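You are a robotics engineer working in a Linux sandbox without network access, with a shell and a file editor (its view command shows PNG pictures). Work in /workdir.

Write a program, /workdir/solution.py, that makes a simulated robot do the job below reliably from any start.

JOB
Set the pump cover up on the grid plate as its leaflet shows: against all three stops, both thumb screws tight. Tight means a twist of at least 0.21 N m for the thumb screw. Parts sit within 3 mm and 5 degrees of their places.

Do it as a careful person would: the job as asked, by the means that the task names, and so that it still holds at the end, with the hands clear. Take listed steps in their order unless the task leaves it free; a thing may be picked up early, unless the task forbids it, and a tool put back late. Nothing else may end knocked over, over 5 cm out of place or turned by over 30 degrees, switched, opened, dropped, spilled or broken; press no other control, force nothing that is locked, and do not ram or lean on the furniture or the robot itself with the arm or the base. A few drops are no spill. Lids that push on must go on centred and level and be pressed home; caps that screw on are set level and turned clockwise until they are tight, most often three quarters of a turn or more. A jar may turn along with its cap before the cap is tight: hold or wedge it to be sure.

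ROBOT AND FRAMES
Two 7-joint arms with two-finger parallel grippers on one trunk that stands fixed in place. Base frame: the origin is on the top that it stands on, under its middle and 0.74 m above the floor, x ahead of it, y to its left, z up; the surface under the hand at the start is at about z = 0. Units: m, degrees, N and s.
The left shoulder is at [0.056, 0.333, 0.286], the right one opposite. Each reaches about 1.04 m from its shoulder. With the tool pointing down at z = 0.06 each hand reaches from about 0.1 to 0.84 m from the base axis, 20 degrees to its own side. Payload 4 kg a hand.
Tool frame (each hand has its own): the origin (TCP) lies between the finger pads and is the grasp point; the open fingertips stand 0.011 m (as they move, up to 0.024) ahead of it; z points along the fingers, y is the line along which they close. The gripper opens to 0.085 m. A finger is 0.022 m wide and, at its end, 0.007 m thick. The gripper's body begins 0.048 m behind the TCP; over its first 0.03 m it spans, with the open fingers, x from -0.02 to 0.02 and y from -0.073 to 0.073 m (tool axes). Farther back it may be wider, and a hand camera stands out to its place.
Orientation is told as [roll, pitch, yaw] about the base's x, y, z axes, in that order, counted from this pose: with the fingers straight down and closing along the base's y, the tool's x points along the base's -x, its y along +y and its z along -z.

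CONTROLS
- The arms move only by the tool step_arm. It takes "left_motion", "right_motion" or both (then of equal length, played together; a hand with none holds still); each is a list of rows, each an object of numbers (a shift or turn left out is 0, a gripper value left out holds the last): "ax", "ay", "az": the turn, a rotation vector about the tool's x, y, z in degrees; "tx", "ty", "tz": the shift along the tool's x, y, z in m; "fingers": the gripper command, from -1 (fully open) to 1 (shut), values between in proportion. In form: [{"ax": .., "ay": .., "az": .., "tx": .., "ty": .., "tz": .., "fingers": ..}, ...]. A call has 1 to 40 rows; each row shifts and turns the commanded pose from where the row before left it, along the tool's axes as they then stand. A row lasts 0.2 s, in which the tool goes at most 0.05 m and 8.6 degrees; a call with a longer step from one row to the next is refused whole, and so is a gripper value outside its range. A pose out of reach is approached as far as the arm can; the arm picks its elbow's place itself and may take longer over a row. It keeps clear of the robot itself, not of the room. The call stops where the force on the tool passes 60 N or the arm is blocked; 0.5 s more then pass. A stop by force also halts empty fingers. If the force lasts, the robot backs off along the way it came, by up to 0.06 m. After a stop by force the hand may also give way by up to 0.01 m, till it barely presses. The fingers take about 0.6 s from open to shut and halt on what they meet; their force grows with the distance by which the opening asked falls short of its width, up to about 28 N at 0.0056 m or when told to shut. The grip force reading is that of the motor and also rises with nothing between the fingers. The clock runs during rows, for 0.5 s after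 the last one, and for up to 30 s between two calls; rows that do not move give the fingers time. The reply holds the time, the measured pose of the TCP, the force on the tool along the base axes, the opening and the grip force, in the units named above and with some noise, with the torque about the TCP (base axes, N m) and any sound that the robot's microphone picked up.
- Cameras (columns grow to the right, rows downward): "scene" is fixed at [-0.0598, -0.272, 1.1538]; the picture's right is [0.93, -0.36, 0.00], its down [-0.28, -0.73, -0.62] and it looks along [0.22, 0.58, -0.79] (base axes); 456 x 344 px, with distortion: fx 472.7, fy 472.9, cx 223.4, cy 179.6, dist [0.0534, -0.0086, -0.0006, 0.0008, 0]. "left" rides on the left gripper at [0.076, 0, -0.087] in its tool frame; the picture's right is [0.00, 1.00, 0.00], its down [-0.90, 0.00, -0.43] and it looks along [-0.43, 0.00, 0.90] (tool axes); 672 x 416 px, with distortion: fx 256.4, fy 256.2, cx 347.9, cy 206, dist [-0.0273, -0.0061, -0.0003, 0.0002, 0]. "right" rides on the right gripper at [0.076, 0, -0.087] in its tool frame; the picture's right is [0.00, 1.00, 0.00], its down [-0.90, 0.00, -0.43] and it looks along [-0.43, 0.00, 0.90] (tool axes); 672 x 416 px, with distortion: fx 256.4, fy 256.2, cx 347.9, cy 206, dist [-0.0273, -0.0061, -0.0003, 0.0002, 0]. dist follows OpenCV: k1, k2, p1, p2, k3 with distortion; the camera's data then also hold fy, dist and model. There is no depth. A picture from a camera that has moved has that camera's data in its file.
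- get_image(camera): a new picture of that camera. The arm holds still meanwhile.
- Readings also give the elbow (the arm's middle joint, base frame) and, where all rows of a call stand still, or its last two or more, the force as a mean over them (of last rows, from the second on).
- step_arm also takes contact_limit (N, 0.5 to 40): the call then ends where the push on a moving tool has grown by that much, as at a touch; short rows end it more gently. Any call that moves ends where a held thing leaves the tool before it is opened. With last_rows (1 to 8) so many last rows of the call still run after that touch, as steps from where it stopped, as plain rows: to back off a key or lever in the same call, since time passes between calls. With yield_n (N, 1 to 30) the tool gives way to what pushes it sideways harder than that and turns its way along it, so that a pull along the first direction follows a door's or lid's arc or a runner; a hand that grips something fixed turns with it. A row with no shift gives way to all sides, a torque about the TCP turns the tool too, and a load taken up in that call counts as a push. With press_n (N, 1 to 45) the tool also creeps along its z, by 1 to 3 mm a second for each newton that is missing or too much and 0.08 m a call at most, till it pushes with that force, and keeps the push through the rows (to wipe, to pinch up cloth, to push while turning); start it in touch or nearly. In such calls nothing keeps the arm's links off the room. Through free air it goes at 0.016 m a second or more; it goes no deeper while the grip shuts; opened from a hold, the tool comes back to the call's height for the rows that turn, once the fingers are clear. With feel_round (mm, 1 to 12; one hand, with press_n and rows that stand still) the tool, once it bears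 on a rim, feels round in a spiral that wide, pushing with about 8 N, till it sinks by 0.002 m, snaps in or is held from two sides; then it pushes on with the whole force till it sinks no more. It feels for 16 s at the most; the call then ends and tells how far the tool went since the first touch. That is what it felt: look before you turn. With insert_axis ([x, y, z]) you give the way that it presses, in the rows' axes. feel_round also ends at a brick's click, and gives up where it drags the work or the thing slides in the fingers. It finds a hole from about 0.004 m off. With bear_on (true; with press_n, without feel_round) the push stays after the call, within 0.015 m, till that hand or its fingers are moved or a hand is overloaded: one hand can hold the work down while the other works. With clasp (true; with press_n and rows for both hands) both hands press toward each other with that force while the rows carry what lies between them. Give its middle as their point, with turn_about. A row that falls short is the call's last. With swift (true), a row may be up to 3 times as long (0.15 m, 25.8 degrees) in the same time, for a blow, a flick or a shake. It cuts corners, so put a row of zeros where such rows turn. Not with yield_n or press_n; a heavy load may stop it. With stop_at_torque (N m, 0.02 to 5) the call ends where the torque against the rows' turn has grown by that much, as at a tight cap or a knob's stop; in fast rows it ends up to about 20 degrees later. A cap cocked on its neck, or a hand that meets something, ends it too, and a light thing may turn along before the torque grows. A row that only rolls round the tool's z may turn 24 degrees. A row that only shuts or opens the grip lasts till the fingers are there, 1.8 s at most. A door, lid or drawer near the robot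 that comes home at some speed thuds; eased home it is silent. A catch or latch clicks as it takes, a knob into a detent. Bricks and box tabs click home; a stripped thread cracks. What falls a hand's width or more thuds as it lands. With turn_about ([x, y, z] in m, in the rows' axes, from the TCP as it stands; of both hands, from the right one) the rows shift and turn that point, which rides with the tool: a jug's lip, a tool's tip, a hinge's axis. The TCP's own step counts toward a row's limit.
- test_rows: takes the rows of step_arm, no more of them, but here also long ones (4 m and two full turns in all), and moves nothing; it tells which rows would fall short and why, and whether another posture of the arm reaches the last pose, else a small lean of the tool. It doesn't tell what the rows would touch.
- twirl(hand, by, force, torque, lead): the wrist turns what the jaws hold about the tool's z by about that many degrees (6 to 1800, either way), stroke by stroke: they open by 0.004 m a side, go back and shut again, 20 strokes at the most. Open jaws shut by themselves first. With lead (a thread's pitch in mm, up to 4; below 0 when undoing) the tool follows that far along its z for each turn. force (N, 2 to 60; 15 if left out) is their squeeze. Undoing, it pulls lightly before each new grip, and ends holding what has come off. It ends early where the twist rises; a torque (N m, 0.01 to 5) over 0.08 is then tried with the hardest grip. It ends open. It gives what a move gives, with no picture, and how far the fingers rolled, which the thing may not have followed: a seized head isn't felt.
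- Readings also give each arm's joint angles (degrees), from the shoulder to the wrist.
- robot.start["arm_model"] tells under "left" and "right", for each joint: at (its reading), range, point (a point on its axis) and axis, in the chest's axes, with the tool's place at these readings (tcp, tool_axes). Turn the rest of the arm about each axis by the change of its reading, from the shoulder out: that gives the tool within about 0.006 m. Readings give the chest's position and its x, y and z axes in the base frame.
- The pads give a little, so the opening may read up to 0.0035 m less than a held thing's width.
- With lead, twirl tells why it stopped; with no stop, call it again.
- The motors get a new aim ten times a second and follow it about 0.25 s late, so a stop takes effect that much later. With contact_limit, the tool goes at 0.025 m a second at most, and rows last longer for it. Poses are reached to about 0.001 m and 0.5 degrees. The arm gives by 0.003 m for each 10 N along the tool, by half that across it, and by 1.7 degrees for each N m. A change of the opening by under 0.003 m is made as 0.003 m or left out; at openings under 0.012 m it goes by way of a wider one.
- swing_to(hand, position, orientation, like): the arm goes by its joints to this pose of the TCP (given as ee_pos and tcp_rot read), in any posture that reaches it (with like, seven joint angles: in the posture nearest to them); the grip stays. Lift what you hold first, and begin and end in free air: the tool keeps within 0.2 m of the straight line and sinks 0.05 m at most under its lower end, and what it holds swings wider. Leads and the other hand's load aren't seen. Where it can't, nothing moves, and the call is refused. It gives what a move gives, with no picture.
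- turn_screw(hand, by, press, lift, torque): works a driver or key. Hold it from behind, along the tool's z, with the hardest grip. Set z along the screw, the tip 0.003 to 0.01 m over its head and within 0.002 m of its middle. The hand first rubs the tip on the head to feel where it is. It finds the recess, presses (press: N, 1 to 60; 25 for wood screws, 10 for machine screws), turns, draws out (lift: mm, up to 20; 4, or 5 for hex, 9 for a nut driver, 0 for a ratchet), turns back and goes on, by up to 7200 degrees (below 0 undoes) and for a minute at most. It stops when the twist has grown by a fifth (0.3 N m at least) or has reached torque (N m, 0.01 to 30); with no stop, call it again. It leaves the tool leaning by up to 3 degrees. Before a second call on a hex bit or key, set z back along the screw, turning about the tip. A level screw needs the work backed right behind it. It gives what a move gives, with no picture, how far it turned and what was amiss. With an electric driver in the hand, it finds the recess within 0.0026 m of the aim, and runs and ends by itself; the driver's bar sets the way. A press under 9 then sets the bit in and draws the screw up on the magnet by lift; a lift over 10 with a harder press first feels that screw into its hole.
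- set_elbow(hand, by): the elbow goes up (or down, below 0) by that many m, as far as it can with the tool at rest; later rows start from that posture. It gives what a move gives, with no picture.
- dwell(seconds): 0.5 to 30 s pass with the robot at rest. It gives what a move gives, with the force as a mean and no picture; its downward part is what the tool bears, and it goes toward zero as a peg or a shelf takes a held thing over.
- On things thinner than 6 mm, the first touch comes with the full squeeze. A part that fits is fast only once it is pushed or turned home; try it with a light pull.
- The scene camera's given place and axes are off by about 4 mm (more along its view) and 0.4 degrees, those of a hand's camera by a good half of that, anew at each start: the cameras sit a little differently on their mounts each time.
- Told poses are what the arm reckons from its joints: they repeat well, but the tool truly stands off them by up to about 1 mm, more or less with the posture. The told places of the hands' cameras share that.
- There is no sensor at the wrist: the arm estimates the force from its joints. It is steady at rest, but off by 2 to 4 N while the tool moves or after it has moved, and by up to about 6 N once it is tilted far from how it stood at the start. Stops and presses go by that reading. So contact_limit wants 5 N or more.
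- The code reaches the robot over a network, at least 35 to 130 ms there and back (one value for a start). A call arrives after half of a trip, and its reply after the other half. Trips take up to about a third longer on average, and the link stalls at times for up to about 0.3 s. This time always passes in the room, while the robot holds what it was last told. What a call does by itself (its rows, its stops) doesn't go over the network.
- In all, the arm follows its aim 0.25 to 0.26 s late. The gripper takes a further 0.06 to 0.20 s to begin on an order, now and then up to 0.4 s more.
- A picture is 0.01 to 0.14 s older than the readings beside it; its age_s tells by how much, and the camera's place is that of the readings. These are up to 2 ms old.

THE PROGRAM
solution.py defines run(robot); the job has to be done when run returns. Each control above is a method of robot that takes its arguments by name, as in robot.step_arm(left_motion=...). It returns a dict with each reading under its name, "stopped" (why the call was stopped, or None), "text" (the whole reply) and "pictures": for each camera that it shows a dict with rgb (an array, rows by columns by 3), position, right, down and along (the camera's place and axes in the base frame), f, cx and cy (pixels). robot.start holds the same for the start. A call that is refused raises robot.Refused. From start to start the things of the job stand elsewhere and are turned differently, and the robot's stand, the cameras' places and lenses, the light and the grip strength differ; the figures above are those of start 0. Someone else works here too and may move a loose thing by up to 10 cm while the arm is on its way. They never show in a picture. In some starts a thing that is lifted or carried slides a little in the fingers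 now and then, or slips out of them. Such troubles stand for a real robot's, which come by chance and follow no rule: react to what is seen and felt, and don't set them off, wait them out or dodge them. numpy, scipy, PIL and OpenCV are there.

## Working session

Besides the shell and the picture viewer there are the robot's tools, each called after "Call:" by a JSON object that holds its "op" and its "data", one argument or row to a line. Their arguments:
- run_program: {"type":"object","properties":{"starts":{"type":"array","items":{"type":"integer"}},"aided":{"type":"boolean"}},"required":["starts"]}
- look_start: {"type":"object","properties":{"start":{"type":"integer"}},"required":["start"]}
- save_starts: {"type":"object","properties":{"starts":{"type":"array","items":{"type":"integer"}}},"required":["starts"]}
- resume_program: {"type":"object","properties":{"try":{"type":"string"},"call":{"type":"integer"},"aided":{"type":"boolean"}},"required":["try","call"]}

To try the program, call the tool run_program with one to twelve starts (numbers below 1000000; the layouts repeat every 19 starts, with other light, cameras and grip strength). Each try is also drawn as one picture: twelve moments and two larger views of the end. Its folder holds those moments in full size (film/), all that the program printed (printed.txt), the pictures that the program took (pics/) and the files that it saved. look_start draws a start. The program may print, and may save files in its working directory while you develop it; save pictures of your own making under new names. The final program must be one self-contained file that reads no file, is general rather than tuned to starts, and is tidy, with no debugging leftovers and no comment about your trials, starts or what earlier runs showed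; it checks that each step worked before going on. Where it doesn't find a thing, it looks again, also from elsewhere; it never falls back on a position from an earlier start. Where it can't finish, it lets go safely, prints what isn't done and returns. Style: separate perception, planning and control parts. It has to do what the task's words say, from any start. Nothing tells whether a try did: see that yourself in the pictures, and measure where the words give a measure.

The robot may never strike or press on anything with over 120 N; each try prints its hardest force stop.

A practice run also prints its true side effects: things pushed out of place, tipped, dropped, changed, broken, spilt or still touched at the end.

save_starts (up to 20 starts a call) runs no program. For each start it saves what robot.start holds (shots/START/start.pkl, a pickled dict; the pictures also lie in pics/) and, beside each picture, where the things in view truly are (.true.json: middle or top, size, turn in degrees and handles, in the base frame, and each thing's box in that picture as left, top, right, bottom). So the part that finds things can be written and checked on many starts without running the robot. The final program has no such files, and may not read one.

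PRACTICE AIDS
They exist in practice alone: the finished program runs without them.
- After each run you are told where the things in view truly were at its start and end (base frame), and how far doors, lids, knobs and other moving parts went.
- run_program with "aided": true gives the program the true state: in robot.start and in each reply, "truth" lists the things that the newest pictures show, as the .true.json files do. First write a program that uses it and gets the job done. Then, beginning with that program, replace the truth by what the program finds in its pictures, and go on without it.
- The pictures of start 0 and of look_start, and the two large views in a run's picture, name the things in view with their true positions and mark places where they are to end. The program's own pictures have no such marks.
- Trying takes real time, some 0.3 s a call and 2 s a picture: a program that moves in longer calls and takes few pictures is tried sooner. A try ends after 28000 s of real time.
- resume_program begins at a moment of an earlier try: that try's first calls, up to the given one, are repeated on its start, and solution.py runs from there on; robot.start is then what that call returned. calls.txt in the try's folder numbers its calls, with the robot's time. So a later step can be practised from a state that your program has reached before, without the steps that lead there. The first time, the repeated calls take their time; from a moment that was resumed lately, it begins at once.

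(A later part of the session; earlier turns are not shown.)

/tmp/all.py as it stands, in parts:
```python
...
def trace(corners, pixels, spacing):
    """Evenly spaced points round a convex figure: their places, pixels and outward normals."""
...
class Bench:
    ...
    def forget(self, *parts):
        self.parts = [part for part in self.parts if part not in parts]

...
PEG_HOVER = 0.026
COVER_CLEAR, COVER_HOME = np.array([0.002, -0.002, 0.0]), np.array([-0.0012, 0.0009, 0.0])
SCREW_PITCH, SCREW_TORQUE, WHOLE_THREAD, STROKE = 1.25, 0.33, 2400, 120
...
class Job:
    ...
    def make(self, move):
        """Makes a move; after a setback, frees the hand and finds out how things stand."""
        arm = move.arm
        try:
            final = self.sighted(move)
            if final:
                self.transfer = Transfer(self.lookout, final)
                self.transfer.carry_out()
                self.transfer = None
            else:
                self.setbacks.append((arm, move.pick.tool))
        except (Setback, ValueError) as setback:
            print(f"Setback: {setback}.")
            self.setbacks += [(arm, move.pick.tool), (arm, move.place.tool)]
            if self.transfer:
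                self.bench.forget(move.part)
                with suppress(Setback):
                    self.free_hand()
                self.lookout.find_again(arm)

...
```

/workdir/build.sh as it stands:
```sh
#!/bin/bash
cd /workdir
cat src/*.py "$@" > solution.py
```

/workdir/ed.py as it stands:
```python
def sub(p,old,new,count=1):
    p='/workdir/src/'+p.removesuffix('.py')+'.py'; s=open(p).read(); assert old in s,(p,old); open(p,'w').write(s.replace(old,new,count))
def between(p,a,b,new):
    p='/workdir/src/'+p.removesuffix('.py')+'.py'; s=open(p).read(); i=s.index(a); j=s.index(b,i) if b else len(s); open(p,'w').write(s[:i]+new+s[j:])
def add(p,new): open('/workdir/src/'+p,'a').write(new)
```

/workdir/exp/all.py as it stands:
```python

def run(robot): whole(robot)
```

```bash
cd /workdir && for s in 36 68; do echo == $s; grep -E '^\[(inspect|bearing|towards)|twirl.*STOP' runs/026_start$s/trace.txt | sed -E 's/rest\[[^ ]* //g; s/post\[[^ ]* //g' | awk '/cover \(/{f=1} f' | cut -c1-250; done; for d in runs/02[1-6]_*; do echo -n "$(basename $d):$(grep -c '^\[towards.*cover (' $d/trace.txt) "; done 2>/dev/null
```

```text
== 36
[towards 2.2s] r cover (-0.024,0.144) T0 -> (0, 0) w34 lean 0/0 gap 8.0/8.0 cost 1.3
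[bearing_on_stops 0.0s] [0.39 0.43 0.38]
[towards 14.0s] r strap (-0.320,-0.085) T0 -> bench w72 lean -15/-15 gap 8.0/8.0 cost 5.8
[towards 1.6s] r strap (-0.140,0.140) T0 -> (-2, 0) w20 lean 0/0 gap 8.0/4.5 cost 2.7
[towards 7.1s] NONE
[towards 1.0s] l strap (0.202,0.157) T0 -> (2, 0) w20 lean -0/0 gap 8.0/4.5 cost 2.6
[inspect 6.3s] stop[-0.9,0.3,-0.4]0.4 stop[-0.5,0.3,-0.2]0.6 stop[-0.8,0.4,-0.1]0.8 cover[-0.9,0.6,0.3]0.1 strap[-0.5,0.1,0.1]0.9 strap[0.1,0.1,0.3]0.3
[towards 2.1s] l thumb screw (0.090,-0.060) T0 -> (-2, 0) w28 lean 0/0 gap 8.0/8.0 cost 1.5
[inspect 5.8s] stop[-0.5,0.2,-0.1]0.2 stop[-0.3,0.1,0.1]0.7 stop[-0.6,0.3,0.1]0.4 cover[-0.8,0.4,0.4]0.4 strap[-0.7,-0.4,0.3]1.2 strap[0.1,0.1,0.0]0.2 screw[-0.4,0.1,-0.2]0.2
[towards 1.4s] l thumb screw (0.268,-0.055) T0 -> (2, 0) w28 lean 0/0 gap 8.0/8.0 cost 1.4
[inspect 8.4s] stop[-0.3,0.4,-0.0]0.1 stop[-0.5,0.1,-0.3]0.7 stop[-0.5,0.2,-0.1]0.6 cover[-0.8,0.4,0.2]0.3 strap[-0.4,-0.6,0.0]1.4 strap[-0.1,-0.2,-0.4]0.6 screw[-0.6,-0.1,-0.2]0.4 screw[-0.8,0.1,0.0]0.2
[bearing_on_stops 0.0s] [0.39 0.11 0.3 ]
  #508 twirl r t1165    {'by': 120.0, 'force': 25, 'lead': 1.25, 'torque': 0.33} -> [312.2, 129.9, 86.3] [0.3, 0.0, 17.0] F[1.0, 1.0, -1.0] o41.7 STOP the twist at the wrist rose to the torque asked for
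  #545 twirl r t1382    {'by': 120.0, 'force': 25, 'lead': 1.25, 'torque': 0.33} -> [312.6, 9.9, 87.1] [-0.1, 0.0, -30.0] F[2.0, 0.0, 0.0] o41.7 STOP the twist at the wrist rose to the torque asked for
  #554 twirl r t1411    {'by': 120.0, 'force': 25, 'lead': 1.25, 'torque': 0.33} -> [312.7, 129.9, 92.7] [-0.1, 0.0, -56.4] F[-0.0, 0.0, -0.0] o42.0 STOP the twist at the wrist rose to the torque asked for
  #563 twirl r t1440    {'by': 120.0, 'force': 25, 'lead': 1.25, 'torque': 0.33} -> [313.0, 9.8, 93.1] [-0.1, 0.2, -77.6] F[-0.0, 0.0, -0.0] o42.0 STOP the twist at the wrist rose to the torque asked for
[inspect 7.3s] stop[-0.1,0.5,0.1]0.2 stop[-0.2,0.5,0.1]0.4 stop[-0.1,0.6,-0.5]0.7 cover[-0.7,0.2,-0.4]0.7 strap[-0.0,0.2,-0.0]1.6 strap[1.1,-0.4,-0.4]1.6 screw[-0.2,-0.0,-4.4]0.0 screw[-0.5,0.3,-4.4]0.2
[bearing_on_stops 0.0s] [-0.16  0.37 -0.36]
[towards 1.0s] r cover (-0.000,0.003) T0 -> (0, 0) w34 lean 0/0 gap 7.5/8.0 cost 2.3
[bearing_on_stops 0.0s] [0.63 1.57 1.2 ]
[bearing_on_stops 0.0s] [1.17 0.86 1.03]
[inspect 7.6s] stop[-1.1,0.6,-0.4]2.2 stop[-0.4,0.7,-0.5]0.8 stop[-0.3,0.9,-0.4]1.6 cover[-1.5,1.1,-0.4]0.3 strap[0.1,0.4,-0.1]1.6 strap[0.4,-0.1,-0.5]0.5 screw[-0.2,0.1,-4.1]0.2 screw[0.5,0.4,-4.6]0.2
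[bearing_on_stops 0.0s] [1.19 0.64 0.99]
  #655 twirl r t1702    {'by': 120.0, 'force': 25, 'lead': 1.25, 'torque': 0.33} -> [312.6, 130.5, 87.7] [0.0, 0.3, -53.9] F[1.0, 2.0, -1.0] o41.7 STOP the twist at the wrist rose to the torque asked for
  #668 twirl r t1759    {'by': 120.0, 'force': 25, 'lead': 1.25, 'torque': 0.33} -> [312.5, 9.8, 87.7] [0.3, -0.2, -115.4] F[-1.0, 2.0, -1.0] o41.7 STOP the twist at the wrist rose to the torque asked for
  #677 twirl r t1787    {'by': 120.0, 'force': 25, 'lead': 1.25, 'torque': 0.33} -> [312.7, 130.0, 89.2] [-0.1, -0.1, -100.8] F[-0.0, 1.0, -0.0] o42.0 STOP the twist at the wrist rose to the torque asked for
  #686 twirl r t1817    {'by': 120.0, 'force': 25, 'lead': 1.25, 'torque': 0.33} -> [312.9, 10.4, 87.4] [-0.1, 0.2, -117.1] F[1.0, 1.0, -1.0] o41.7 STOP the twist at the wrist rose to the torque asked for
[inspect 7.4s] stop[-0.8,0.4,0.1]2.5 stop[-0.4,0.5,-0.1]1.0 stop[-0.2,0.6,-0.5]0.0 cover[-1.6,0.8,-0.4]0.4 strap[0.2,0.5,0.1]1.7 strap[0.9,-0.5,-0.2]0.4 screw[-0.2,0.1,-5.1]0.4 screw[-0.1,0.0,-5.2]0.4
[bearing_on_stops 0.0s] [0.99 0.65 0.45]
[towards 3.8s] r tower (0.112,0.139) T0 -> (-3, 2) w26 lean 0/0 gap 8.0/8.0 cost 1.3
[towards 1.2s] r tower (0.222,0.054) T0 -> (3, 2) w26 lean 0/0 gap 8.0/8.0 cost 1.3
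[inspect 14.7s] stop[-1.0,0.3,0.2]2.2 stop[-0.2,0.5,-0.1]1.1 stop[-0.5,0.5,-0.4]0.1 cover[-1.4,0.7,-0.2]0.5 strap[0.2,0.2,-0.1]1.8 strap[-0.2,-1.5,-0.8]1.2 screw[-0.2,0.0,-5.3]0.0 screw[0.0,0.1,-4.9]0.3 tower[-0.4,0.4,-0.2]0.8 tower[0.1,0.4,-0.3]0.7
== 68
[towards 2.4s] r cover (-0.008,0.155) T0 -> (0, 0) w34 lean 0/0 gap 8.0/8.0 cost 1.5
[bearing_on_stops 0.0s] [0.91 0.76 0.71]
[towards 9.2s] r strap (-0.119,0.180) T0 -> (-2, 0) w20 lean -0/0 gap 8.0/4.5 cost 2.4
[towards 0.9s] l strap (-0.212,0.156) T0 -> (2, 0) w20 lean 0/0 gap 8.0/7.8 cost 2.8
[inspect 7.0s] stop[-1.0,-0.0,0.3]0.7 stop[0.2,0.2,-0.1]0.3 stop[-0.3,0.3,0.7]0.1 cover[-1.6,0.8,0.3]0.3 strap[0.4,-0.3,0.0]0.5 strap[-0.1,-0.1,0.5]1.1
[towards 4.3s] r thumb screw (0.247,0.010) T0 -> (-2, 0) w28 lean -0/0 gap 8.0/8.0 cost 2.0
[inspect 7.1s] stop[-1.0,-0.0,0.1]1.8 stop[0.2,0.3,-0.0]0.9 stop[-0.4,0.6,-0.1]0.1 cover[-1.6,0.9,-0.0]0.4 strap[0.1,-0.1,0.0]0.7 strap[0.3,0.2,-0.0]0.4 screw[-0.2,0.3,0.1]0.0
[towards 13.4s] l thumb screw (0.157,-0.021) T80 -> bench w12 lean -31/10 gap 2.0/8.0 cost 11.7
[towards 15.2s] r tower (0.127,-0.049) T0 -> (2, -2) w26 lean 0/0 gap 8.0/8.0 cost 4.6
[towards 15.8s] r thumb screw (0.157,-0.021) T80 -> bench w12 lean 18/10 gap 4.0/8.0 cost 7.2
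[inspect 10.1s] stop[-1.0,0.2,-0.1]2.1 stop[0.2,0.4,-0.1]1.0 stop[-0.4,0.5,0.0]0.5 cover[-1.7,0.8,0.2]0.3 strap[-0.0,-0.2,0.4]0.9 strap[-0.0,0.0,0.3]0.6 screw[-0.1,0.1,0.5]0.0
[towards 2.4s] r thumb screw (-0.027,-0.187) T80 -> (2, 0) w28 lean -20/60 gap 8.0/8.0 cost 3.9
[inspect 12.2s] stop[-1.4,0.1,-0.2]0.0 stop[0.0,0.5,-0.1]1.2 stop[-0.2,0.6,-0.1]0.9 cover[-1.7,0.9,0.0]0.2 strap[-0.1,-0.3,0.2]1.1 strap[0.2,0.7,-0.1]3.6 screw[-0.0,0.3,-0.0]0.0 screw[0.0,0.3,0.1]0.0
[bearing_on_stops 0.0s] [1.09 0.77 0.59]
  #664 twirl r t1632    {'by': 120.0, 'force': 25, 'lead': 1.25, 'torque': 0.33} -> [262.6, 179.7, 86.6] [-0.1, 0.4, -99.0] F[-0.0, 2.0, 2.0] o41.6 STOP the twist at the wrist rose to the torque asked for
  #697 twirl r t1805    {'by': 120.0, 'force': 25, 'lead': 1.25, 'torque': 0.33} -> [262.4, 59.7, 87.3] [-0.1, 0.1, -155.5] F[0.0, 1.0, 2.0] o41.3 STOP the twist at the wrist rose to the torque asked for
  #706 twirl r t1832    {'by': 120.0, 'force': 25, 'lead': 1.25, 'torque': 0.33} -> [262.0, 179.7, 92.5] [-0.2, -0.3, -161.5] F[2.0, 1.0, 1.0] o41.6 STOP the twist at the wrist rose to the torque asked for
  #715 twirl r t1859    {'by': 120.0, 'force': 25, 'lead': 1.25, 'torque': 0.33} -> [262.1, 59.8, 92.2] [-0.2, -0.1, -159.7] F[1.0, 0.0, 1.0] o41.6 STOP the twist at the wrist rose to the torque asked for
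[inspect 12.5s] stop[-1.3,-0.3,0.7]0.0 stop[0.1,0.4,-0.0]0.9 stop[-0.3,0.5,-0.2]0.5 cover[-1.7,0.5,-0.1]0.3 strap[0.3,-0.5,0.1]1.5 strap[1.5,0.6,0.2]2.2 screw[-0.1,0.0,-5.1]0.0 screw[-0.9,0.2,-3.3]0.4
[bearing_on_stops 0.0s] [1.06 0.4  0.12]
  #733 twirl r t1911    {'by': 120.0, 'force': 25, 'lead': 1.25, 'torque': 0.33} -> [261.8, 179.4, 87.2] [-0.2, -0.1, -137.1] F[2.0, 2.0, 1.0] o41.3 STOP the twist at the wrist rose to the torque asked for
  #742 twirl r t1938    {'by': 120.0, 'force': 25, 'lead': 1.25, 'torque': 0.33} -> [261.8, 59.9, 89.8] [0.0, 0.4, -165.9] F[-0.0, 3.0, 1.0] o41.9 STOP the twist at the wrist rose to the torque asked for
  #751 twirl r t1966    {'by': 120.0, 'force': 25, 'lead': 1.25, 'torque': 0.33} -> [262.1, 179.8, 87.7] [-0.2, 0.0, -159.5] F[-0.0, 2.0, 1.0] o41.6 STOP the twist at the wrist rose to the torque asked for
  #760 twirl r t1994    {'by': 120.0, 'force': 25, 'lead': 1.25, 'torque': 0.33} -> [262.0, 59.9, 89.4] [0.0, 0.0, -164.4] F[0.0, 1.0, 2.0] o41.6 STOP the twist at the wrist rose to the torque asked for
[inspect 7.5s] stop[-0.6,-0.0,0.1]1.3 stop[0.2,0.4,-0.1]0.7 stop[-0.2,0.6,-0.1]0.6 cover[-1.4,0.2,-0.3]0.6 strap[0.4,-0.4,-0.1]1.3 strap[0.4,0.0,-0.4]2.7 screw[-0.1,0.1,-5.3]0.2 screw[0.4,-0.0,-4.4]0.3
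[bearing_on_stops 0.0s] [ 0.66  0.27 -0.33]
[towards 1.1s] r cover (-0.001,0.003) T0 -> (0, 0) w34 lean 0/0 gap 7.5/8.0 cost 2.3
[bearing_on_stops 0.0s] [1.22 0.38 0.1 ]
[bearing_on_stops 0.0s] [0.24 0.92 0.6 ]
[inspect 4.8s] stop[-0.2,0.3,-0.7]1.1 stop[0.1,0.7,-0.1]0.9 stop[-0.3,0.5,-0.0]0.7 cover[-1.0,1.1,0.1]0.3 strap[0.1,-0.1,0.1]1.2 strap[0.1,0.7,0.1]1.9 screw[-0.5,0.2,-4.2]0.4 screw[-0.0,0.2,-3.8]0.1
[bearing_on_stops 0.0s] [0.32 1.02 0.72]
  #848 twirl r t2241    {'by': 120.0, 'force': 25, 'lead': 1.25, 'torque': 0.33} -> [262.2, 180.2, 87.7] [0.0, 0.0, -5.0] F[1.0, 1.0, 1.0] o41.6 STOP the twist at the wrist rose to the torque asked for
  #861 twirl r t2298    {'by': 120.0, 'force': 25, 'lead': 1.25, 'torque': 0.33} -> [262.9, 60.2, 87.5] [0.2, 0.1, -49.0] F[-1.0, 2.0, 0.0] o41.6 STOP the twist at the wrist rose to the torque asked for
  #870 twirl r t2325    {'by': 120.0, 'force': 25, 'lead': 1.25, 'torque': 0.33} -> [262.4, 180.3, 88.2] [-0.1, 0.1, -46.9] F[2.0, 2.0, 1.0] o41.6 STOP the twist at the wrist rose to the torque asked for
  #879 twirl r t2352    {'by': 120.0, 'force': 25, 'lead': 1.25, 'torque': 0.33} -> [263.6, 59.5, 88.0] [-0.2, 0.2, -43.5] F[-0.0, 1.0, 2.0] o41.6 STOP the twist at the wrist rose to the torque asked for
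[inspect 7.5s] stop[-0.4,0.3,-0.4]1.4 stop[-0.0,0.6,-0.2]0.7 stop[-0.5,0.3,-0.1]0.9 cover[-1.1,0.8,-0.1]0.4 strap[-0.2,-0.0,-0.0]1.4 strap[-0.1,0.4,0.2]1.5 screw[-0.8,0.3,-5.3]0.0 screw[-0.1,0.2,-4.7]0.2
[bearing_on_stops 0.0s] [0.39 0.78 0.37]
[towards 1.7s] l tower (0.207,-0.110) T0 -> (-3, 2) w26 lean 0/0 gap 8.0/8.0 cost 1.9
[towards 1.0s] r tower (0.060,-0.060) T1 -> (3, 2) w26 lean 1/0 gap 8.0/8.0 cost 1.6
[inspect 14.0s] stop[-0.3,0.2,-0.4]1.3 stop[-0.0,1.1,-0.6]0.5 stop[-0.4,1.0,-0.9]0.0 cover[-0.9,0.9,-0.2]0.5 strap[0.0,0.0,0.2]1.7 strap[0.1,0.5,0.2]2.0 screw[-0.3,0.2,-4.9]0.1 screw[-0.1,0.3,-4.9]0.0 tower[0.1,0.0,-0.1]1.4 tower[-0.5,0.1,0.2]0.3
021_start38:2 021_start40:2 021_start44:0 021_start45:2 021_start47:1 021_start49:1 021_start50:1 021_start56:1 022_start44:0 023_start35: 023_start75: 024_start39:0 024_start41:1 024_start42:1 024_start43:1 024_start46:2 024_start48:1 024_start51:1 024_start52:1 024_start53:2 024_start54:1 024_start55:1 024_start63:1 025_start39:1 026_start36:2 026_start57:1 026_start58:1 026_start59:1 026_start60:1 026_start61:1 026_start62:1 026_start64:1 026_start65:1 026_start66:1 026_start67:3 026_start68:2 
```

```bash
cd /workdir && cat > t43.py <<'EOF'
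import glob,re,numpy as np
rows=[]
for f in sorted(glob.glob('runs/0[12][0-9]_*/trace.txt')):
    if int(f.split('/')[1][:3])<16: continue
    ev=[]
    for l in open(f):
        if l.startswith('[bearing'): ev.append(np.array(l.split('] [')[1].strip(' ]\n').split(),float))
        elif 'twirl' in l and 'torque asked' in l and (not ev or not isinstance(ev[-1],str)): ev.append('T')
    for i,e in enumerate(ev):
        if isinstance(e,str):
            if 0<i<len(ev)-1: rows.append((ev[i-1],ev[i+1],ev[0]))
            break
a=np.array([r[0] for r in rows]); b=np.array([r[1] for r in rows]); c=np.array([r[2] for r in rows])
print(len(a)); print('first',c.mean(0).round(2),c.std(0).round(2)); print('before',a.mean(0).round(2),a.std(0).round(2)); print('after',b.mean(0).round(2),b.std(0).round(2)); print('change',(b-a).mean(0).round(2),(b-a).std(0).round(2))
print('after min',np.sort(b.min(1)).round(2)); print('after max',np.sort(b.max(1)).round(2)); print('before min',np.sort(a.min(1)).round(2))
EOF
python3 t43.py
```

```text
50
first [0.66 0.52 0.4 ] [0.37 0.41 0.39]
before [0.72 0.58 0.59] [0.29 0.26 0.26]
after [0.63 0.7  0.38] [0.35 0.3  0.32]
change [-0.1   0.12 -0.21] [0.21 0.25 0.25]
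after min [-0.36 -0.24 -0.14 -0.07 -0.07 -0.04 -0.03 -0.01 -0.01  0.    0.05  0.05
  0.06  0.09  0.12  0.14  0.14  0.16  0.16  0.18  0.19  0.19  0.21  0.26
  0.26  0.27  0.3   0.31  0.34  0.34  0.37  0.42  0.42  0.42  0.44  0.45
  0.46  0.48  0.53  0.55  0.56  0.56  0.58  0.6   0.6   0.64  0.68  0.69
  0.78  0.82]
after max [0.37 0.41 0.42 0.47 0.47 0.52 0.52 0.55 0.55 0.55 0.59 0.62 0.63 0.63
 0.65 0.69 0.69 0.74 0.77 0.78 0.81 0.81 0.81 0.82 0.84 0.87 0.87 0.89
 0.91 0.91 0.93 0.94 0.94 0.98 0.98 0.99 0.99 1.02 1.03 1.06 1.07 1.08
 1.08 1.1  1.11 1.14 1.22 1.3  1.42 1.57]
before min [0.06 0.08 0.1  0.11 0.13 0.14 0.2  0.22 0.22 0.22 0.24 0.25 0.26 0.26
 0.27 0.3  0.31 0.32 0.39 0.39 0.39 0.39 0.39 0.41 0.41 0.43 0.44 0.46
 0.47 0.48 0.5  0.51 0.55 0.55 0.57 0.59 0.61 0.64 0.64 0.65 0.65 0.65
 0.67 0.7  0.71 0.73 0.87 0.88 0.93 0.94]
```

```bash
cd /workdir && cat > /tmp/e.py <<'EOF'
from ed import *
sub('54_job','''            if self.transfer:
                self.bench.forget(move.part)
''','''            if self.transfer:
                self.checked_for = None
                self.bench.forget(move.part)
''')
sub('52_hand','np.array([-0.0012, 0.0009, 0.0])','np.array([-0.0012, 0.001, 0.0])')
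EOF
PYTHONPATH=. python3 /tmp/e.py; diff -r src src_025; ./build.sh exp/spies.py exp/all.py; cp -r src src_027
```

```text
diff -r src/52_hand.py src_025/52_hand.py
9c9
< COVER_CLEAR, COVER_HOME = np.array([0.002, -0.002, 0.0]), np.array([-0.0012, 0.001, 0.0])
---
> COVER_CLEAR, COVER_HOME = np.array([0.002, -0.002, 0.0]), np.array([-0.0012, 0.0009, 0.0])
diff -r src/54_job.py src_025/54_job.py
70d69
<                 self.checked_for = None
```

Call:
{"op": "run_program", "data": {
  "starts": [69,70,71,72,73,74,76,77,78,79,80,81]
}}

```text
start 69: the program ran to its end; ended at 1719 s after 695 calls; force stops 0; side effects: none; picture: runs/027_start69/film.png
truly, at the start (base frame, m): blue rest middle [0.283, 0.531, 0.017], turned -34.0 degrees; blue rest middle [0.133, 0.604, 0.017], turned 58.0 degrees; blue rest middle [0.459, 0.703, 0.017], turned -16.0 degrees; red stop middle [0.093, 0.643, 0.026], turned -61.0 degrees; red stop middle [0.307, 0.696, 0.026], turned 110.0 degrees; red stop middle [0.37, 0.525, 0.026], turned 90.0 degrees; cast pump cover middle [0.457, 0.447, 0.017], turned -161.0 degrees; green heel post middle [0.198, 0.44, 0.026], turned -22.0 degrees; target tower middle [0.504, 0.285, 0.041], turned 73.0 degrees; clamp strap middle [0.19, 0.293, 0.006], turned 105.0 degrees; green heel post middle [0.505, 0.13, 0.026], turned 117.0 degrees; target tower middle [0.176, 0.158, 0.011], turned 161.0 degrees; clamp strap middle [0.438, 0.233, 0.006], turned -153.0 degrees; thumb screw middle [0.34, 0.25, 0.018], turned -52.0 degrees; thumb screw middle [0.278, 0.088, 0.039], turned -90.0 degrees; camera lens middle [0.323, 0.027, 0.021], turned -90.0 degrees
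truly, at the end (base frame, m): blue rest middle [0.283, 0.4, 0.019], turned 77.0 degrees; red stop middle [0.373, 0.4, 0.029], turned 122.0 degrees; red stop middle [0.373, 0.34, 0.029], turned 121.0 degrees; red stop middle [0.343, 0.431, 0.029], turned 76.0 degrees; cast pump cover middle [0.319, 0.372, 0.053], turned -91.0 degrees; green heel post middle [0.313, 0.28, 0.029], turned 33.0 degrees; target tower middle [0.373, 0.46, 0.044], turned 90.0 degrees; clamp strap middle [0.312, 0.306, 0.05], turned -90.0 degrees; green heel post middle [0.313, 0.46, 0.029], turned -122.0 degrees; target tower middle [0.373, 0.28, 0.044], turned -151.0 degrees; clamp strap middle [0.313, 0.434, 0.05], turned 90.0 degrees; thumb screw middle [0.313, 0.31, 0.045], turned -129.0 degrees; thumb screw middle [0.313, 0.43, 0.045], turned -80.0 degrees
Setback: the left arm was stopped: stopped (left hand): the held thing left the tool; the commanded pose is now the measured one.
The pump cover is set up.

start 70: the program ran to its end; ended at 1447 s after 604 calls; force stops 0; side effects: none; picture: runs/027_start70/film.png
truly, at the start (base frame, m): blue rest middle [-0.005, 0.223, 0.017], turned -11.0 degrees; blue rest middle [0.122, 0.181, 0.017], turned 100.0 degrees; blue rest middle [0.38, 0.262, 0.017], turned 72.0 degrees; red stop middle [0.038, 0.19, 0.026], turned -47.0 degrees; red stop middle [0.233, 0.394, 0.026], turned -109.0 degrees; red stop middle [0.384, 0.204, 0.026], turned 171.0 degrees; cast pump cover middle [0.371, 0.09, 0.017], turned -170.0 degrees; green heel post middle [0.165, -0.211, 0.026], turned -88.0 degrees; target tower middle [0.069, -0.089, 0.041], turned -125.0 degrees; clamp strap middle [0.392, 0.344, 0.006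], turned -11.0 degrees; green heel post middle [0.357, -0.06, 0.026], turned 155.0 degrees; target tower middle [0.105, 0.085, 0.041], turned -125.0 degrees; clamp strap middle [0.382, -0.137, 0.006], turned -50.0 degrees; thumb screw middle [0.226, -0.047, 0.018], turned -86.0 degrees; thumb screw middle [0.23, -0.176, 0.039], turned -89.0 degrees; rest and stop holder middle [0.223, 0.29, 0.01], turned -90.0 degrees
truly, at the end (base frame, m): red stop middle [0.273, 0.1, 0.029], turned -91.0 degrees; red stop middle [0.273, 0.04, 0.029], turned -124.0 degrees; red stop middle [0.243, 0.13, 0.029], turned 170.0 degrees; cast pump cover middle [0.219, 0.071, 0.053], turned -90.0 degrees; green heel post middle [0.213, -0.02, 0.029], turned -86.0 degrees; target tower middle [0.273, 0.16, 0.044], turned 29.0 degrees; clamp strap middle [0.212, 0.006, 0.05], turned -88.0 degrees; green heel post middle [0.213, 0.16, 0.029], turned 173.0 degrees; target tower middle [0.273, -0.02, 0.044], turned 150.0 degrees; clamp strap middle [0.213, 0.134, 0.05], turned 90.0 degrees; thumb screw middle [0.213, 0.01, 0.045], turned -40.0 degrees; thumb screw middle [0.213, 0.13, 0.045], turned -35.0 degrees
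The pump cover is set up.

start 71: the program ran to its end; ended at 1298 s after 558 calls; force stops 0; side effects: none; picture: runs/027_start71/film.png
truly, at the start (base frame, m): blue rest middle [0.408, 0.213, 0.017], turned 156.0 degrees; blue rest middle [0.151, 0.209, 0.017], turned -82.0 degrees; blue rest middle [0.44, 0.332, 0.017], turned -167.0 degrees; red stop middle [0.31, 0.382, 0.026], turned -12.0 degrees; red stop middle [0.455, 0.28, 0.026], turned -18.0 degrees; cast pump cover middle [0.456, 0.041, 0.017], turned 0.0 degrees; green heel post middle [0.194, -0.222, 0.026], turned 173.0 degrees; clamp strap middle [0.457, 0.148, 0.006], turned 100.0 degrees; green heel post middle [0.303, -0.053, 0.031], turned -29.0 degrees; target tower middle [0.165, 0.024, 0.041], turned -59.0 degrees; clamp strap middle [0.495, -0.066, 0.006], turned -138.0 degrees; thumb screw middle [0.346, -0.103, 0.039], turned -90.0 degrees; thumb screw middle [0.333, -0.224, 0.01], turned 147.0 degrees; rest and stop holder middle [0.323, 0.29, 0.01], turned -90.0 degrees; clamp holder middle [0.346, -0.131, 0.012], turned -90.0 degrees; set-up leaflet middle [0.643, 0.077, 0.133], turned -90.0 degrees
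truly, at the end (base frame, m): red stop middle [0.374, 0.1, 0.029], turned -119.0 degrees; red stop middle [0.373, 0.04, 0.029], turned -57.0 degrees; red stop middle [0.343, 0.131, 0.029], turned -64.0 degrees; cast pump cover middle [0.319, 0.071, 0.053], turned -90.0 degrees; green heel post middle [0.313, -0.02, 0.029], turned 144.0 degrees; target tower middle [0.373, -0.02, 0.044], turned -92.0 degrees; clamp strap middle [0.314, 0.134, 0.05], turned 91.0 degrees; green heel post middle [0.313, 0.16, 0.029], turned -29.0 degrees; target tower middle [0.373, 0.16, 0.044], turned -91.0 degrees; clamp strap middle [0.313, 0.006, 0.05], turned -89.0 degrees; thumb screw middle [0.313, 0.13, 0.045], turned -99.0 degrees; thumb screw middle [0.313, 0.01, 0.045], turned -114.0 degrees
The pump cover is set up.

start 72: the program ran to its end; ended at 1608 s after 694 calls; force stops 0; side effects: none; picture: runs/027_start72/film.png
truly, at the start (base frame, m): blue rest middle [0.502, 0.256, 0.017], turned 170.0 degrees; blue rest middle [0.306, 0.216, 0.017], turned 94.0 degrees; blue rest middle [0.152, 0.083, 0.017], turned 122.0 degrees; red stop middle [0.214, 0.236, 0.008], turned 95.0 degrees; red stop middle [0.2, 0.407, 0.026], turned 79.0 degrees; red stop middle [0.473, 0.183, 0.026], turned -103.0 degrees; cast pump cover middle [0.475, 0.07, 0.017], turned -90.0 degrees; green heel post middle [0.48, -0.175, 0.026], turned -50.0 degrees; target tower middle [0.456, -0.072, 0.041], turned 41.0 degrees; clamp strap middle [0.404, 0.113, 0.006], turned 91.0 degrees; green heel post middle [0.182, -0.112, 0.026], turned -176.0 degrees; target tower middle [0.469, -0.017, 0.041], turned -15.0 degrees; clamp strap middle [0.439, -0.047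, 0.006], turned 95.0 degrees; thumb screw middle [0.236, -0.068, 0.01], turned -70.0 degrees; thumb screw middle [0.172, -0.186, 0.01], turned -90.0 degrees; rest and stop holder middle [0.323, 0.29, 0.01], turned -90.0 degrees
truly, at the end (base frame, m): blue rest middle [0.283, 0.1, 0.019], turned 140.0 degrees; red stop middle [0.373, 0.04, 0.029], turned 175.0 degrees; red stop middle [0.373, 0.1, 0.029], turned 140.0 degrees; red stop middle [0.343, 0.131, 0.029], turned -132.0 degrees; cast pump cover middle [0.318, 0.072, 0.053], turned -90.0 degrees; green heel post middle [0.313, 0.16, 0.029], turned -20.0 degrees; target tower middle [0.373, -0.02, 0.044], turned 30.0 degrees; clamp strap middle [0.312, 0.134, 0.05], turned 89.0 degrees; green heel post middle [0.313, -0.02, 0.029], turned -146.0 degrees; target tower middle [0.373, 0.16, 0.044], turned 30.0 degrees; clamp strap middle [0.313, 0.006, 0.05], turned -91.0 degrees; thumb screw middle [0.313, 0.01, 0.045], turned 155.0 degrees; thumb screw middle [0.313, 0.13, 0.045], turned 170.0 degrees
The pump cover is set up.

start 73: the program ran to its end; ended at 1950 s after 828 calls; force stops 0; side effects: none; picture: runs/027_start73/film.png
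truly, at the start (base frame, m): blue rest middle [0.463, 0.37, 0.017], turned -41.0 degrees; blue rest middle [0.191, 0.179, 0.017], turned -35.0 degrees; blue rest middle [0.474, 0.313, 0.017], turned 101.0 degrees; red stop middle [0.095, 0.19, 0.026], turned 8.0 degrees; red stop middle [0.328, 0.215, 0.026], turned -147.0 degrees; red stop middle [0.35, 0.203, 0.008], turned 117.0 degrees; cast pump cover middle [0.457, -0.009, 0.017], turned -21.0 degrees; green heel post middle [0.219, -0.146, 0.026], turned -169.0 degrees; target tower middle [0.366, 0.235, 0.022], turned 23.0 degrees; clamp strap middle [0.45, 0.188, 0.006], turned 128.0 degrees; green heel post middle [0.216, 0.056, 0.026], turned 84.0 degrees; target tower middle [0.197, 0.016, 0.041], turned 10.0 degrees; clamp strap middle [0.191, 0.104, 0.006], turned 65.0 degrees; thumb screw middle [0.156, -0.057, 0.01], turned 77.0 degrees; thumb screw middle [0.4, -0.196, 0.039], turned -83.0 degrees; rest and stop holder middle [0.323, 0.29, 0.01], turned -90.0 degrees
truly, at the end (base frame, m): blue rest middle [0.283, 0.1, 0.019], turned 25.0 degrees; red stop middle [0.343, 0.131, 0.029], turned -36.0 degrees; red stop middle [0.374, 0.1, 0.029], turned -162.0 degrees; red stop middle [0.374, 0.04, 0.029], turned -94.0 degrees; cast pump cover middle [0.319, 0.071, 0.053], turned -90.0 degrees; green heel post middle [0.313, 0.16, 0.029], turned -124.0 degrees; target tower middle [0.373, -0.02, 0.044], turned -90.0 degrees; clamp strap middle [0.313, 0.134, 0.05], turned 90.0 degrees; green heel post middle [0.313, -0.02, 0.029], turned 84.0 degrees; target tower middle [0.373, 0.16, 0.044], turned 30.0 degrees; clamp strap middle [0.313, 0.007, 0.05], turned -90.0 degrees; thumb screw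 middle [0.313, 0.01, 0.045], turned -130.0 degrees; thumb screw middle [0.313, 0.13, 0.045], turned -75.0 degrees
Setback: there is no clear way for the right arm.
Setback: the heel post is not in the fingers as it should be.
The pump cover is set up.

start 74: the program ran to its end; ended at 1406 s after 613 calls; force stops 0; side effects: none; picture: runs/027_start74/film.png
truly, at the start (base frame, m): blue rest middle [0.449, 0.195, 0.017], turned -48.0 degrees; blue rest middle [0.161, 0.029, 0.01], turned 138.0 degrees; blue rest middle [0.127, 0.16, 0.017], turned 162.0 degrees; red stop middle [0.251, 0.266, 0.033], turned -91.0 degrees; red stop middle [0.425, 0.323, 0.026], turned -86.0 degrees; red stop middle [0.515, 0.19, 0.026], turned 16.0 degrees; cast pump cover middle [0.46, 0.094, 0.017], turned -89.0 degrees; green heel post middle [0.268, -0.063, 0.026], turned 76.0 degrees; target tower middle [0.367, -0.153, 0.041], turned 60.0 degrees; clamp strap middle [0.229, 0.39, 0.006], turned -157.0 degrees; green heel post middle [0.441, -0.119, 0.026], turned -51.0 degrees; target tower middle [0.452, -0.043, 0.041], turned -33.0 degrees; clamp strap middle [0.471, -0.133, 0.006], turned -55.0 degrees; thumb screw middle [0.315, -0.018, 0.035], turned 81.0 degrees; thumb screw middle [0.258, -0.198, 0.039], turned -106.0 degrees; rest and stop holder middle [0.313, 0.293, 0.01], turned -91.0 degrees
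truly, at the end (base frame, m): blue rest middle [0.313, 0.04, 0.019], turned 138.0 degrees; red stop middle [0.373, 0.04, 0.029], turned -124.0 degrees; red stop middle [0.373, 0.1, 0.029], turned -130.0 degrees; red stop middle [0.343, 0.13, 0.029], turned 16.0 degrees; cast pump cover middle [0.319, 0.071, 0.053], turned -90.0 degrees; green heel post middle [0.313, -0.019, 0.029], turned 135.0 degrees; target tower middle [0.373, 0.16, 0.044], turned 91.0 degrees; clamp strap middle [0.313, 0.007, 0.05], turned -90.0 degrees; green heel post middle [0.313, 0.16, 0.029], turned 24.0 degrees; target tower middle [0.373, -0.02, 0.044], turned -30.0 degrees; clamp strap middle [0.312, 0.134, 0.05], turned 88.0 degrees; thumb screw middle [0.313, 0.01, 0.045], turned 60.0 degrees; thumb screw middle [0.313, 0.13, 0.045], turned -135.0 degrees
Setback: a strap was not lifted.
The pump cover is set up.

start 76: the program ran to its end; ended at 1412 s after 592 calls; force stops 0; side effects: none; picture: runs/027_start76/film.png
truly, at the start (base frame, m): blue rest middle [0.146, 0.619, 0.017], turned 109.0 degrees; blue rest middle [0.469, 0.574, 0.017], turned -12.0 degrees; blue rest middle [0.399, 0.786, 0.017], turned 136.0 degrees; red stop middle [0.214, 0.66, 0.026], turned -32.0 degrees; red stop middle [0.26, 0.763, 0.008], turned 176.0 degrees; red stop middle [0.392, 0.614, 0.026], turned -149.0 degrees; cast pump cover middle [0.456, 0.456, 0.017], turned -57.0 degrees; green heel post middle [0.436, 0.172, 0.026], turned -46.0 degrees; target tower middle [0.238, 0.337, 0.041], turned -54.0 degrees; clamp strap middle [0.362, 0.334, 0.006], turned -16.0 degrees; green heel post middle [0.488, 0.193, 0.026], turned 88.0 degrees; target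 tower middle [0.219, 0.409, 0.041], turned -22.0 degrees; clamp strap middle [0.476, 0.654, 0.006], turned -103.0 degrees; thumb screw middle [0.31, 0.261, 0.039], turned -101.0 degrees; thumb screw middle [0.299, 0.206, 0.039], turned -101.0 degrees; camera lens middle [0.323, 0.065, 0.021], turned -90.0 degrees
truly, at the end (base frame, m): red stop middle [0.343, 0.53, 0.029], turned -60.0 degrees; red stop middle [0.374, 0.44, 0.029], turned -157.0 degrees; red stop middle [0.374, 0.5, 0.029], turned -134.0 degrees; cast pump cover middle [0.319, 0.471, 0.053], turned -90.0 degrees; green heel post middle [0.313, 0.56, 0.029], turned 60.0 degrees; target tower middle [0.373, 0.56, 0.044], turned -30.0 degrees; clamp strap middle [0.312, 0.406, 0.05], turned -87.0 degrees; green heel post middle [0.313, 0.38, 0.029], turned 120.0 degrees; target tower middle [0.373, 0.38, 0.044], turned -90.0 degrees; clamp strap middle [0.314, 0.534, 0.05], turned 92.0 degrees; thumb screw middle [0.313, 0.41, 0.045], turned -124.0 degrees; thumb screw middle [0.313, 0.53, 0.045], turned -76.0 degrees
Setback: the thumb screw is not in the fingers as it should be.
The pump cover is set up.

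start 77: the program ran to its end; ended at 1432 s after 623 calls; force stops 0; side effects: none; picture: runs/027_start77/film.png
truly, at the start (base frame, m): blue rest middle [0.286, 0.386, 0.017], turned 88.0 degrees; blue rest middle [0.154, 0.086, 0.017], turned -24.0 degrees; blue rest middle [0.277, 0.232, 0.017], turned 100.0 degrees; red stop middle [0.197, 0.121, 0.026], turned -165.0 degrees; red stop middle [0.124, 0.218, 0.026], turned -39.0 degrees; red stop middle [0.404, 0.195, 0.026], turned 102.0 degrees; cast pump cover middle [0.475, 0.07, 0.017], turned -90.0 degrees; green heel post middle [0.231, -0.085, 0.026], turned 37.0 degrees; target tower middle [0.164, -0.196, 0.041], turned -161.0 degrees; clamp strap middle [0.487, 0.206, 0.006], turned -36.0 degrees; green heel post middle [0.431, -0.006, 0.026], turned -115.0 degrees; target tower middle [0.433, -0.095, 0.041], turned -96.0 degrees; clamp strap middle [0.494, -0.161, 0.006], turned 139.0 degrees; thumb screw middle [0.29, -0.071, 0.01], turned 76.0 degrees; thumb screw middle [0.308, -0.22, 0.01], turned 145.0 degrees; clamp holder middle [0.323, -0.15, 0.012], turned -90.0 degrees
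truly, at the end (base frame, m): red stop middle [0.373, 0.04, 0.029], turned 180.0 degrees; red stop middle [0.343, 0.13, 0.029], turned -56.0 degrees; red stop middle [0.373, 0.1, 0.029], turned 87.0 degrees; cast pump cover middle [0.319, 0.071, 0.053], turned -90.0 degrees; target tower middle [0.373, 0.16, 0.044], turned -90.0 degrees; clamp strap middle [0.313, 0.006, 0.05], turned -90.0 degrees; green heel post middle [0.313, 0.16, 0.029], turned -100.0 degrees; target tower middle [0.373, -0.02, 0.044], turned -90.0 degrees; clamp strap middle [0.313, 0.134, 0.05], turned 90.0 degrees; thumb screw middle [0.313, 0.13, 0.045], turned 155.0 degrees; thumb screw middle [0.313, 0.01, 0.045], turned 160.0 degrees
The pump cover is set up.

start 78: the program ran to its end; ended at 1862 s after 784 calls; force stops 0; side effects: none; picture: runs/027_start78/film.png
truly, at the start (base frame, m): blue rest middle [0.3, 0.755, 0.017], turned 143.0 degrees; blue rest middle [0.579, 0.691, 0.017], turned -109.0 degrees; blue rest middle [0.362, 0.741, 0.017], turned 50.0 degrees; red stop middle [0.17, 0.594, 0.008], turned 167.0 degrees; red stop middle [0.415, 0.766, 0.026], turned -36.0 degrees; red stop middle [0.429, 0.58, 0.026], turned 152.0 degrees; cast pump cover middle [0.467, 0.412, 0.017], turned -84.0 degrees; green heel post middle [0.162, 0.207, 0.026], turned -40.0 degrees; target tower middle [0.407, 0.271, 0.041], turned -175.0 degrees; clamp strap middle [0.476, 0.674, 0.006], turned 7.0 degrees; green heel post middle [0.184, 0.435, 0.026], turned 166.0 degrees; target tower middle [0.483, 0.324, 0.041], turned 104.0 degrees; clamp strap middle [0.498, 0.245, 0.006], turned 54.0 degrees; thumb screw middle [0.307, 0.31, 0.02], turned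 171.0 degrees; thumb screw middle [0.293, 0.148, 0.039], turned -82.0 degrees; camera lens middle [0.323, 0.015, 0.021], turned -90.0 degrees
truly, at the end (base frame, m): red stop middle [0.373, 0.39, 0.029], turned -146.0 degrees; red stop middle [0.373, 0.45, 0.029], turned 55.0 degrees; red stop middle [0.343, 0.481, 0.029], turned 137.0 degrees; cast pump cover middle [0.319, 0.421, 0.053], turned -90.0 degrees; green heel post middle [0.313, 0.33, 0.029], turned 20.0 degrees; target tower middle [0.373, 0.51, 0.044], turned -90.0 degrees; clamp strap middle [0.313, 0.484, 0.05], turned 91.0 degrees; green heel post middle [0.313, 0.51, 0.029], turned -116.0 degrees; target tower middle [0.373, 0.33, 0.044], turned 90.0 degrees; clamp strap middle [0.314, 0.357, 0.05], turned -91.0 degrees; thumb screw middle [0.313, 0.36, 0.045], turned 61.0 degrees; thumb screw middle [0.313, 0.48, 0.045], turned -37.0 degrees
Setback: the fingers do not hold the rest.
Setback: a thumb screw was not lifted.
Setback: a thumb screw did not stay where it was put.
The pump cover is set up.

start 79: the program ran to its end; ended at 1845 s after 707 calls; force stops 0; side effects: none; picture: runs/027_start79/film.png
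truly, at the start (base frame, m): blue rest middle [0.358, 0.2, 0.017], turned -170.0 degrees; blue rest middle [0.178, 0.366, 0.017], turned -1.0 degrees; blue rest middle [0.492, 0.26, 0.017], turned 35.0 degrees; red stop middle [0.202, 0.176, 0.026], turned 119.0 degrees; red stop middle [0.32, 0.399, 0.026], turned 91.0 degrees; red stop middle [0.395, 0.212, 0.026], turned 146.0 degrees; cast pump cover middle [0.484, 0.075, 0.017], turned -94.0 degrees; green heel post middle [0.195, -0.218, 0.026], turned -178.0 degrees; target tower middle [0.369, -0.073, 0.041], turned -32.0 degrees; clamp strap middle [0.468, 0.335, 0.006], turned 104.0 degrees; green heel post middle [0.42, -0.04, 0.026], turned -48.0 degrees; target tower middle [0.21, -0.079, 0.041], turned 159.0 degrees; clamp strap middle [0.443, 0.189, 0.006], turned 72.0 degrees; thumb screw middle [0.323, -0.122, 0.039], turned -90.0 degrees; thumb screw middle [0.401, -0.243, 0.01], turned 5.0 degrees; rest and stop holder middle [0.323, 0.29, 0.01], turned -90.0 degrees
truly, at the end (base frame, m): blue rest middle [0.283, 0.1, 0.019], turned 175.0 degrees; red stop middle [0.343, 0.131, 0.029], turned 101.0 degrees; red stop middle [0.373, 0.04, 0.029], turned 46.0 degrees; red stop middle [0.374, 0.1, 0.029], turned 131.0 degrees; cast pump cover middle [0.319, 0.072, 0.053], turned -91.0 degrees; green heel post middle [0.313, -0.02, 0.029], turned -118.0 degrees; target tower middle [0.373, -0.02, 0.044], turned -31.0 degrees; clamp strap middle [0.313, 0.007, 0.05], turned -90.0 degrees; green heel post middle [0.313, 0.16, 0.029], turned 43.0 degrees; target tower middle [0.373, 0.16, 0.044], turned -150.0 degrees; clamp strap middle [0.313, 0.134, 0.05], turned 91.0 degrees; thumb screw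 middle [0.313, 0.13, 0.045], turned -104.0 degrees; thumb screw middle [0.313, 0.01, 0.045], turned 37.0 degrees
Setback: a thumb screw did not stay where it was put.
The pump cover is set up.

start 80: the program ran to its end; ended at 1498 s after 618 calls; force stops 0; side effects: none; picture: runs/027_start80/film.png
truly, at the start (base frame, m): blue rest middle [0.166, 0.12, 0.017], turned 129.0 degrees; blue rest middle [0.423, 0.378, 0.017], turned -6.0 degrees; blue rest middle [0.25, 0.192, 0.017], turned 116.0 degrees; red stop middle [0.136, 0.256, 0.026], turned 23.0 degrees; red stop middle [0.125, 0.209, 0.026], turned -167.0 degrees; red stop middle [0.429, 0.196, 0.026], turned -64.0 degrees; cast pump cover middle [0.467, -0.013, 0.017], turned 78.0 degrees; green heel post middle [0.343, 0.16, 0.029], turned -91.0 degrees; target tower middle [0.221, -0.045, 0.041], turned 44.0 degrees; clamp strap middle [0.489, 0.256, 0.006], turned 59.0 degrees; green heel post middle [0.109, -0.104, 0.026], turned -125.0 degrees; target tower middle [0.153, -0.038, 0.041], turned 68.0 degrees; clamp strap middle [0.117, -0.069, 0.006], turned 134.0 degrees; thumb screw middle [0.326, -0.061, 0.01], turned 100.0 degrees; thumb screw middle [0.345, -0.199, 0.039], turned -98.0 degrees; rest and stop holder middle [0.323, 0.29, 0.01], turned -90.0 degrees
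truly, at the end (base frame, m): blue rest middle [0.283, 0.1, 0.019], turned 114.0 degrees; blue rest middle [0.313, 0.04, 0.019], turned -51.0 degrees; red stop middle [0.373, 0.04, 0.029], turned -7.0 degrees; red stop middle [0.373, 0.1, 0.029], turned 118.0 degrees; red stop middle [0.343, 0.13, 0.029], turned -79.0 degrees; cast pump cover middle [0.318, 0.071, 0.053], turned -90.0 degrees; green heel post middle [0.313, 0.16, 0.029], turned -62.0 degrees; target tower middle [0.373, 0.16, 0.044], turned 150.0 degrees; clamp strap middle [0.313, 0.134, 0.05], turned 89.0 degrees; green heel post middle [0.313, -0.02, 0.029], turned -110.0 degrees; target tower middle [0.373, -0.02, 0.044], turned 90.0 degrees; clamp strap middle [0.312, 0.006, 0.05], turned -89.0 degrees; thumb screw middle [0.313, 0.01, 0.045], turned 19.0 degrees; thumb screw middle [0.313, 0.13, 0.045], turned -144.0 degrees
The pump cover is set up.

start 81: the program ran to its end; ended at 1545 s after 630 calls; force stops 0; side effects: none; picture: runs/027_start81/film.png
truly, at the start (base frame, m): blue rest middle [0.488, 0.201, 0.017], turned 10.0 degrees; blue rest middle [0.334, 0.409, 0.017], turned 58.0 degrees; blue rest middle [0.206, 0.236, 0.017], turned 6.0 degrees; red stop middle [0.111, 0.142, 0.026], turned 127.0 degrees; red stop middle [0.219, 0.376, 0.026], turned 155.0 degrees; red stop middle [0.364, 0.211, 0.026], turned 157.0 degrees; cast pump cover middle [0.473, 0.064, 0.017], turned -88.0 degrees; green heel post middle [0.484, -0.133, 0.026], turned -51.0 degrees; target tower middle [0.402, -0.255, 0.041], turned -115.0 degrees; clamp strap middle [0.446, 0.248, 0.006], turned -82.0 degrees; green heel post middle [0.162, -0.25, 0.026], turned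 175.0 degrees; target tower middle [0.47, -0.049, 0.041], turned -19.0 degrees; clamp strap middle [0.156, 0.081, 0.006], turned -147.0 degrees; thumb screw middle [0.298, -0.066, 0.01], turned 130.0 degrees; thumb screw middle [0.146, -0.147, 0.01], turned -167.0 degrees; rest and stop holder middle [0.323, 0.29, 0.01], turned -90.0 degrees
truly, at the end (base frame, m): red stop middle [0.374, 0.1, 0.029], turned 126.0 degrees; red stop middle [0.373, 0.04, 0.029], turned 110.0 degrees; red stop middle [0.343, 0.131, 0.029], turned 143.0 degrees; cast pump cover middle [0.319, 0.071, 0.053], turned -90.0 degrees; green heel post middle [0.313, 0.16, 0.029], turned -6.0 degrees; target tower middle [0.373, 0.16, 0.044], turned -30.0 degrees; clamp strap middle [0.313, 0.006, 0.05], turned -90.0 degrees; green heel post middle [0.313, -0.02, 0.029], turned -169.0 degrees; target tower middle [0.373, -0.02, 0.044], turned -30.0 degrees; clamp strap middle [0.313, 0.134, 0.05], turned 90.0 degrees; thumb screw middle [0.313, 0.13, 0.045], turned -139.0 degrees; thumb screw middle [0.313, 0.01, 0.045], turned -87.0 degrees
Setback: the fingers do not hold the rest.
The pump cover is set up.
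```

```bash
cd /workdir; grep NOTE runs/027*/trace.txt | cut -c1-200; for r in 026_start59 026_start66 027_start78 027_start81; do echo == $r; grep -B14 -A1 "do not hold the rest" runs/$r/trace.txt | grep -E 'towards|sighted|identify|in_hand|\[1.0\]|contact_limit|PRINT|img' | cut -c1-210; grep -A40 "do not hold the rest" runs/$r/trace.txt | grep -E 'towards|GONE' | head -1; done
```

```text
runs/027_start69/trace.txt:NOTE 157 ['heard: thud']
== 026_start59
  #98 img left
[identify 0.6s] 0.94 T0 d[0.2, -0.2, -0.0] r[0.0, 0.0, 8.5]
[sighted 2.9s] l rest (-0.334,-0.015) T0 -> (1, 0) w20 lean -15/-15 gap 8.0/8.0 cost 3.0
  #101 step_ l t243 27 [0.0, 0.0, 80.0]  {'contact_limit': 7.0} -> [298.6, 752.6, 44.8] [0.3, -15.1, 105.0] F[-2.0, 1.0, -0.0] o35.7
  #102 step_ l t244 1 [0.0, 0.0, 0.0] [1.0]  -> [299.6, 752.0, 44.9] [0.3, -15.1, 105.0] F[-1.0, 1.0, 2.0] o0.0
  #103 img left
PRINT Setback: the fingers do not hold the rest.
[towards 14.7s] l rest (-0.332,-0.103) T90 -> bench w33 lean -30/-15 gap 8.0/8.0 cost 8.8
== 026_start66
  #73 img left
  #77 img left
[identify 0.4s] 0.91 T0 d[0.2, -0.1, 0.4] r[0.0, 0.0, 9.4]
[sighted 2.7s] l rest (-0.007,-0.122) T0 -> (-1, -1) w20 lean -30/-30 gap 8.0/8.0 cost 3.2
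  #80 step_ l t202 28 [0.0, 0.0, 80.0]  {'contact_limit': 7.0} -> [145.6, 430.9, 44.0] [0.0, -30.0, -135.0] F[0.0, -1.0, 0.0] o35.2
  #81 step_ l t203 1 [0.0, 0.0, 0.0] [1.0]  -> [145.7, 430.9, 44.0] [0.0, -30.0, -135.0] F[0.0, -1.0, 0.0] o0.0
  #82 img left
PRINT Setback: the fingers do not hold the rest.
[towards 1.6s] l rest (-0.049,-0.113) T90 -> (-1, -1) w20 lean -30/60 gap 3.5/8.0 cost 6.6
== 027_start78
  #96 img left
  #100 img left
[identify 0.4s] 0.88 T0 d[-0.1, 0.1, -0.3] r[0.0, 0.0, -13.0]
[sighted 3.7s] l rest (-0.336,-0.016) T0 -> (1, 0) w20 lean -15/-15 gap 8.0/8.0 cost 2.9
  #103 step_ l t248 28 [0.0, 0.0, 80.0]  {'contact_limit': 7.0} -> [299.1, 753.7, 43.5] [0.0, -14.9, 89.9] F[1.0, -1.0, 2.0] o35.6
  #104 step_ l t249 1 [0.0, 0.0, 0.0] [1.0]  -> [299.2, 753.7, 43.4] [0.0, -14.9, 89.9] F[1.0, -1.0, 2.0] o0.0
  #105 img left
PRINT Setback: the fingers do not hold the rest.
[towards 5.6s] l rest (-0.295,0.045) T90 -> bench w20 lean 0/0 gap 8.0/8.0 cost 4.8
== 027_start81
  #62 img right
[identify 0.8s] 0.94 T0 d[0.2, -0.1, -0.0] r[0.0, -0.0, 5.8]
[sighted 3.6s] r rest (-0.166,-0.107) T0 -> (-1, 1) w20 lean 0/0 gap 8.0/8.0 cost 1.4
  #65 step_ r t185 28 [0.0, 0.0, 80.0]  {'contact_limit': 7.0} -> [206.2, 236.0, 40.3] [0.1, -0.1, -165.2] F[1.0, 1.0, 0.0] o35.2
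  #66 step_ r t186 1 [0.0, 0.0, 0.0] [1.0]  -> [206.2, 236.0, 40.4] [0.1, -0.1, -165.2] F[1.0, 1.0, 0.0] o0.0
  #67 img right
PRINT Setback: the fingers do not hold the rest.
[towards 3.4s] l rest (-0.132,0.175) T0 -> (-1, 1) w20 lean -0/0 gap 8.0/8.0 cost 1.4
```

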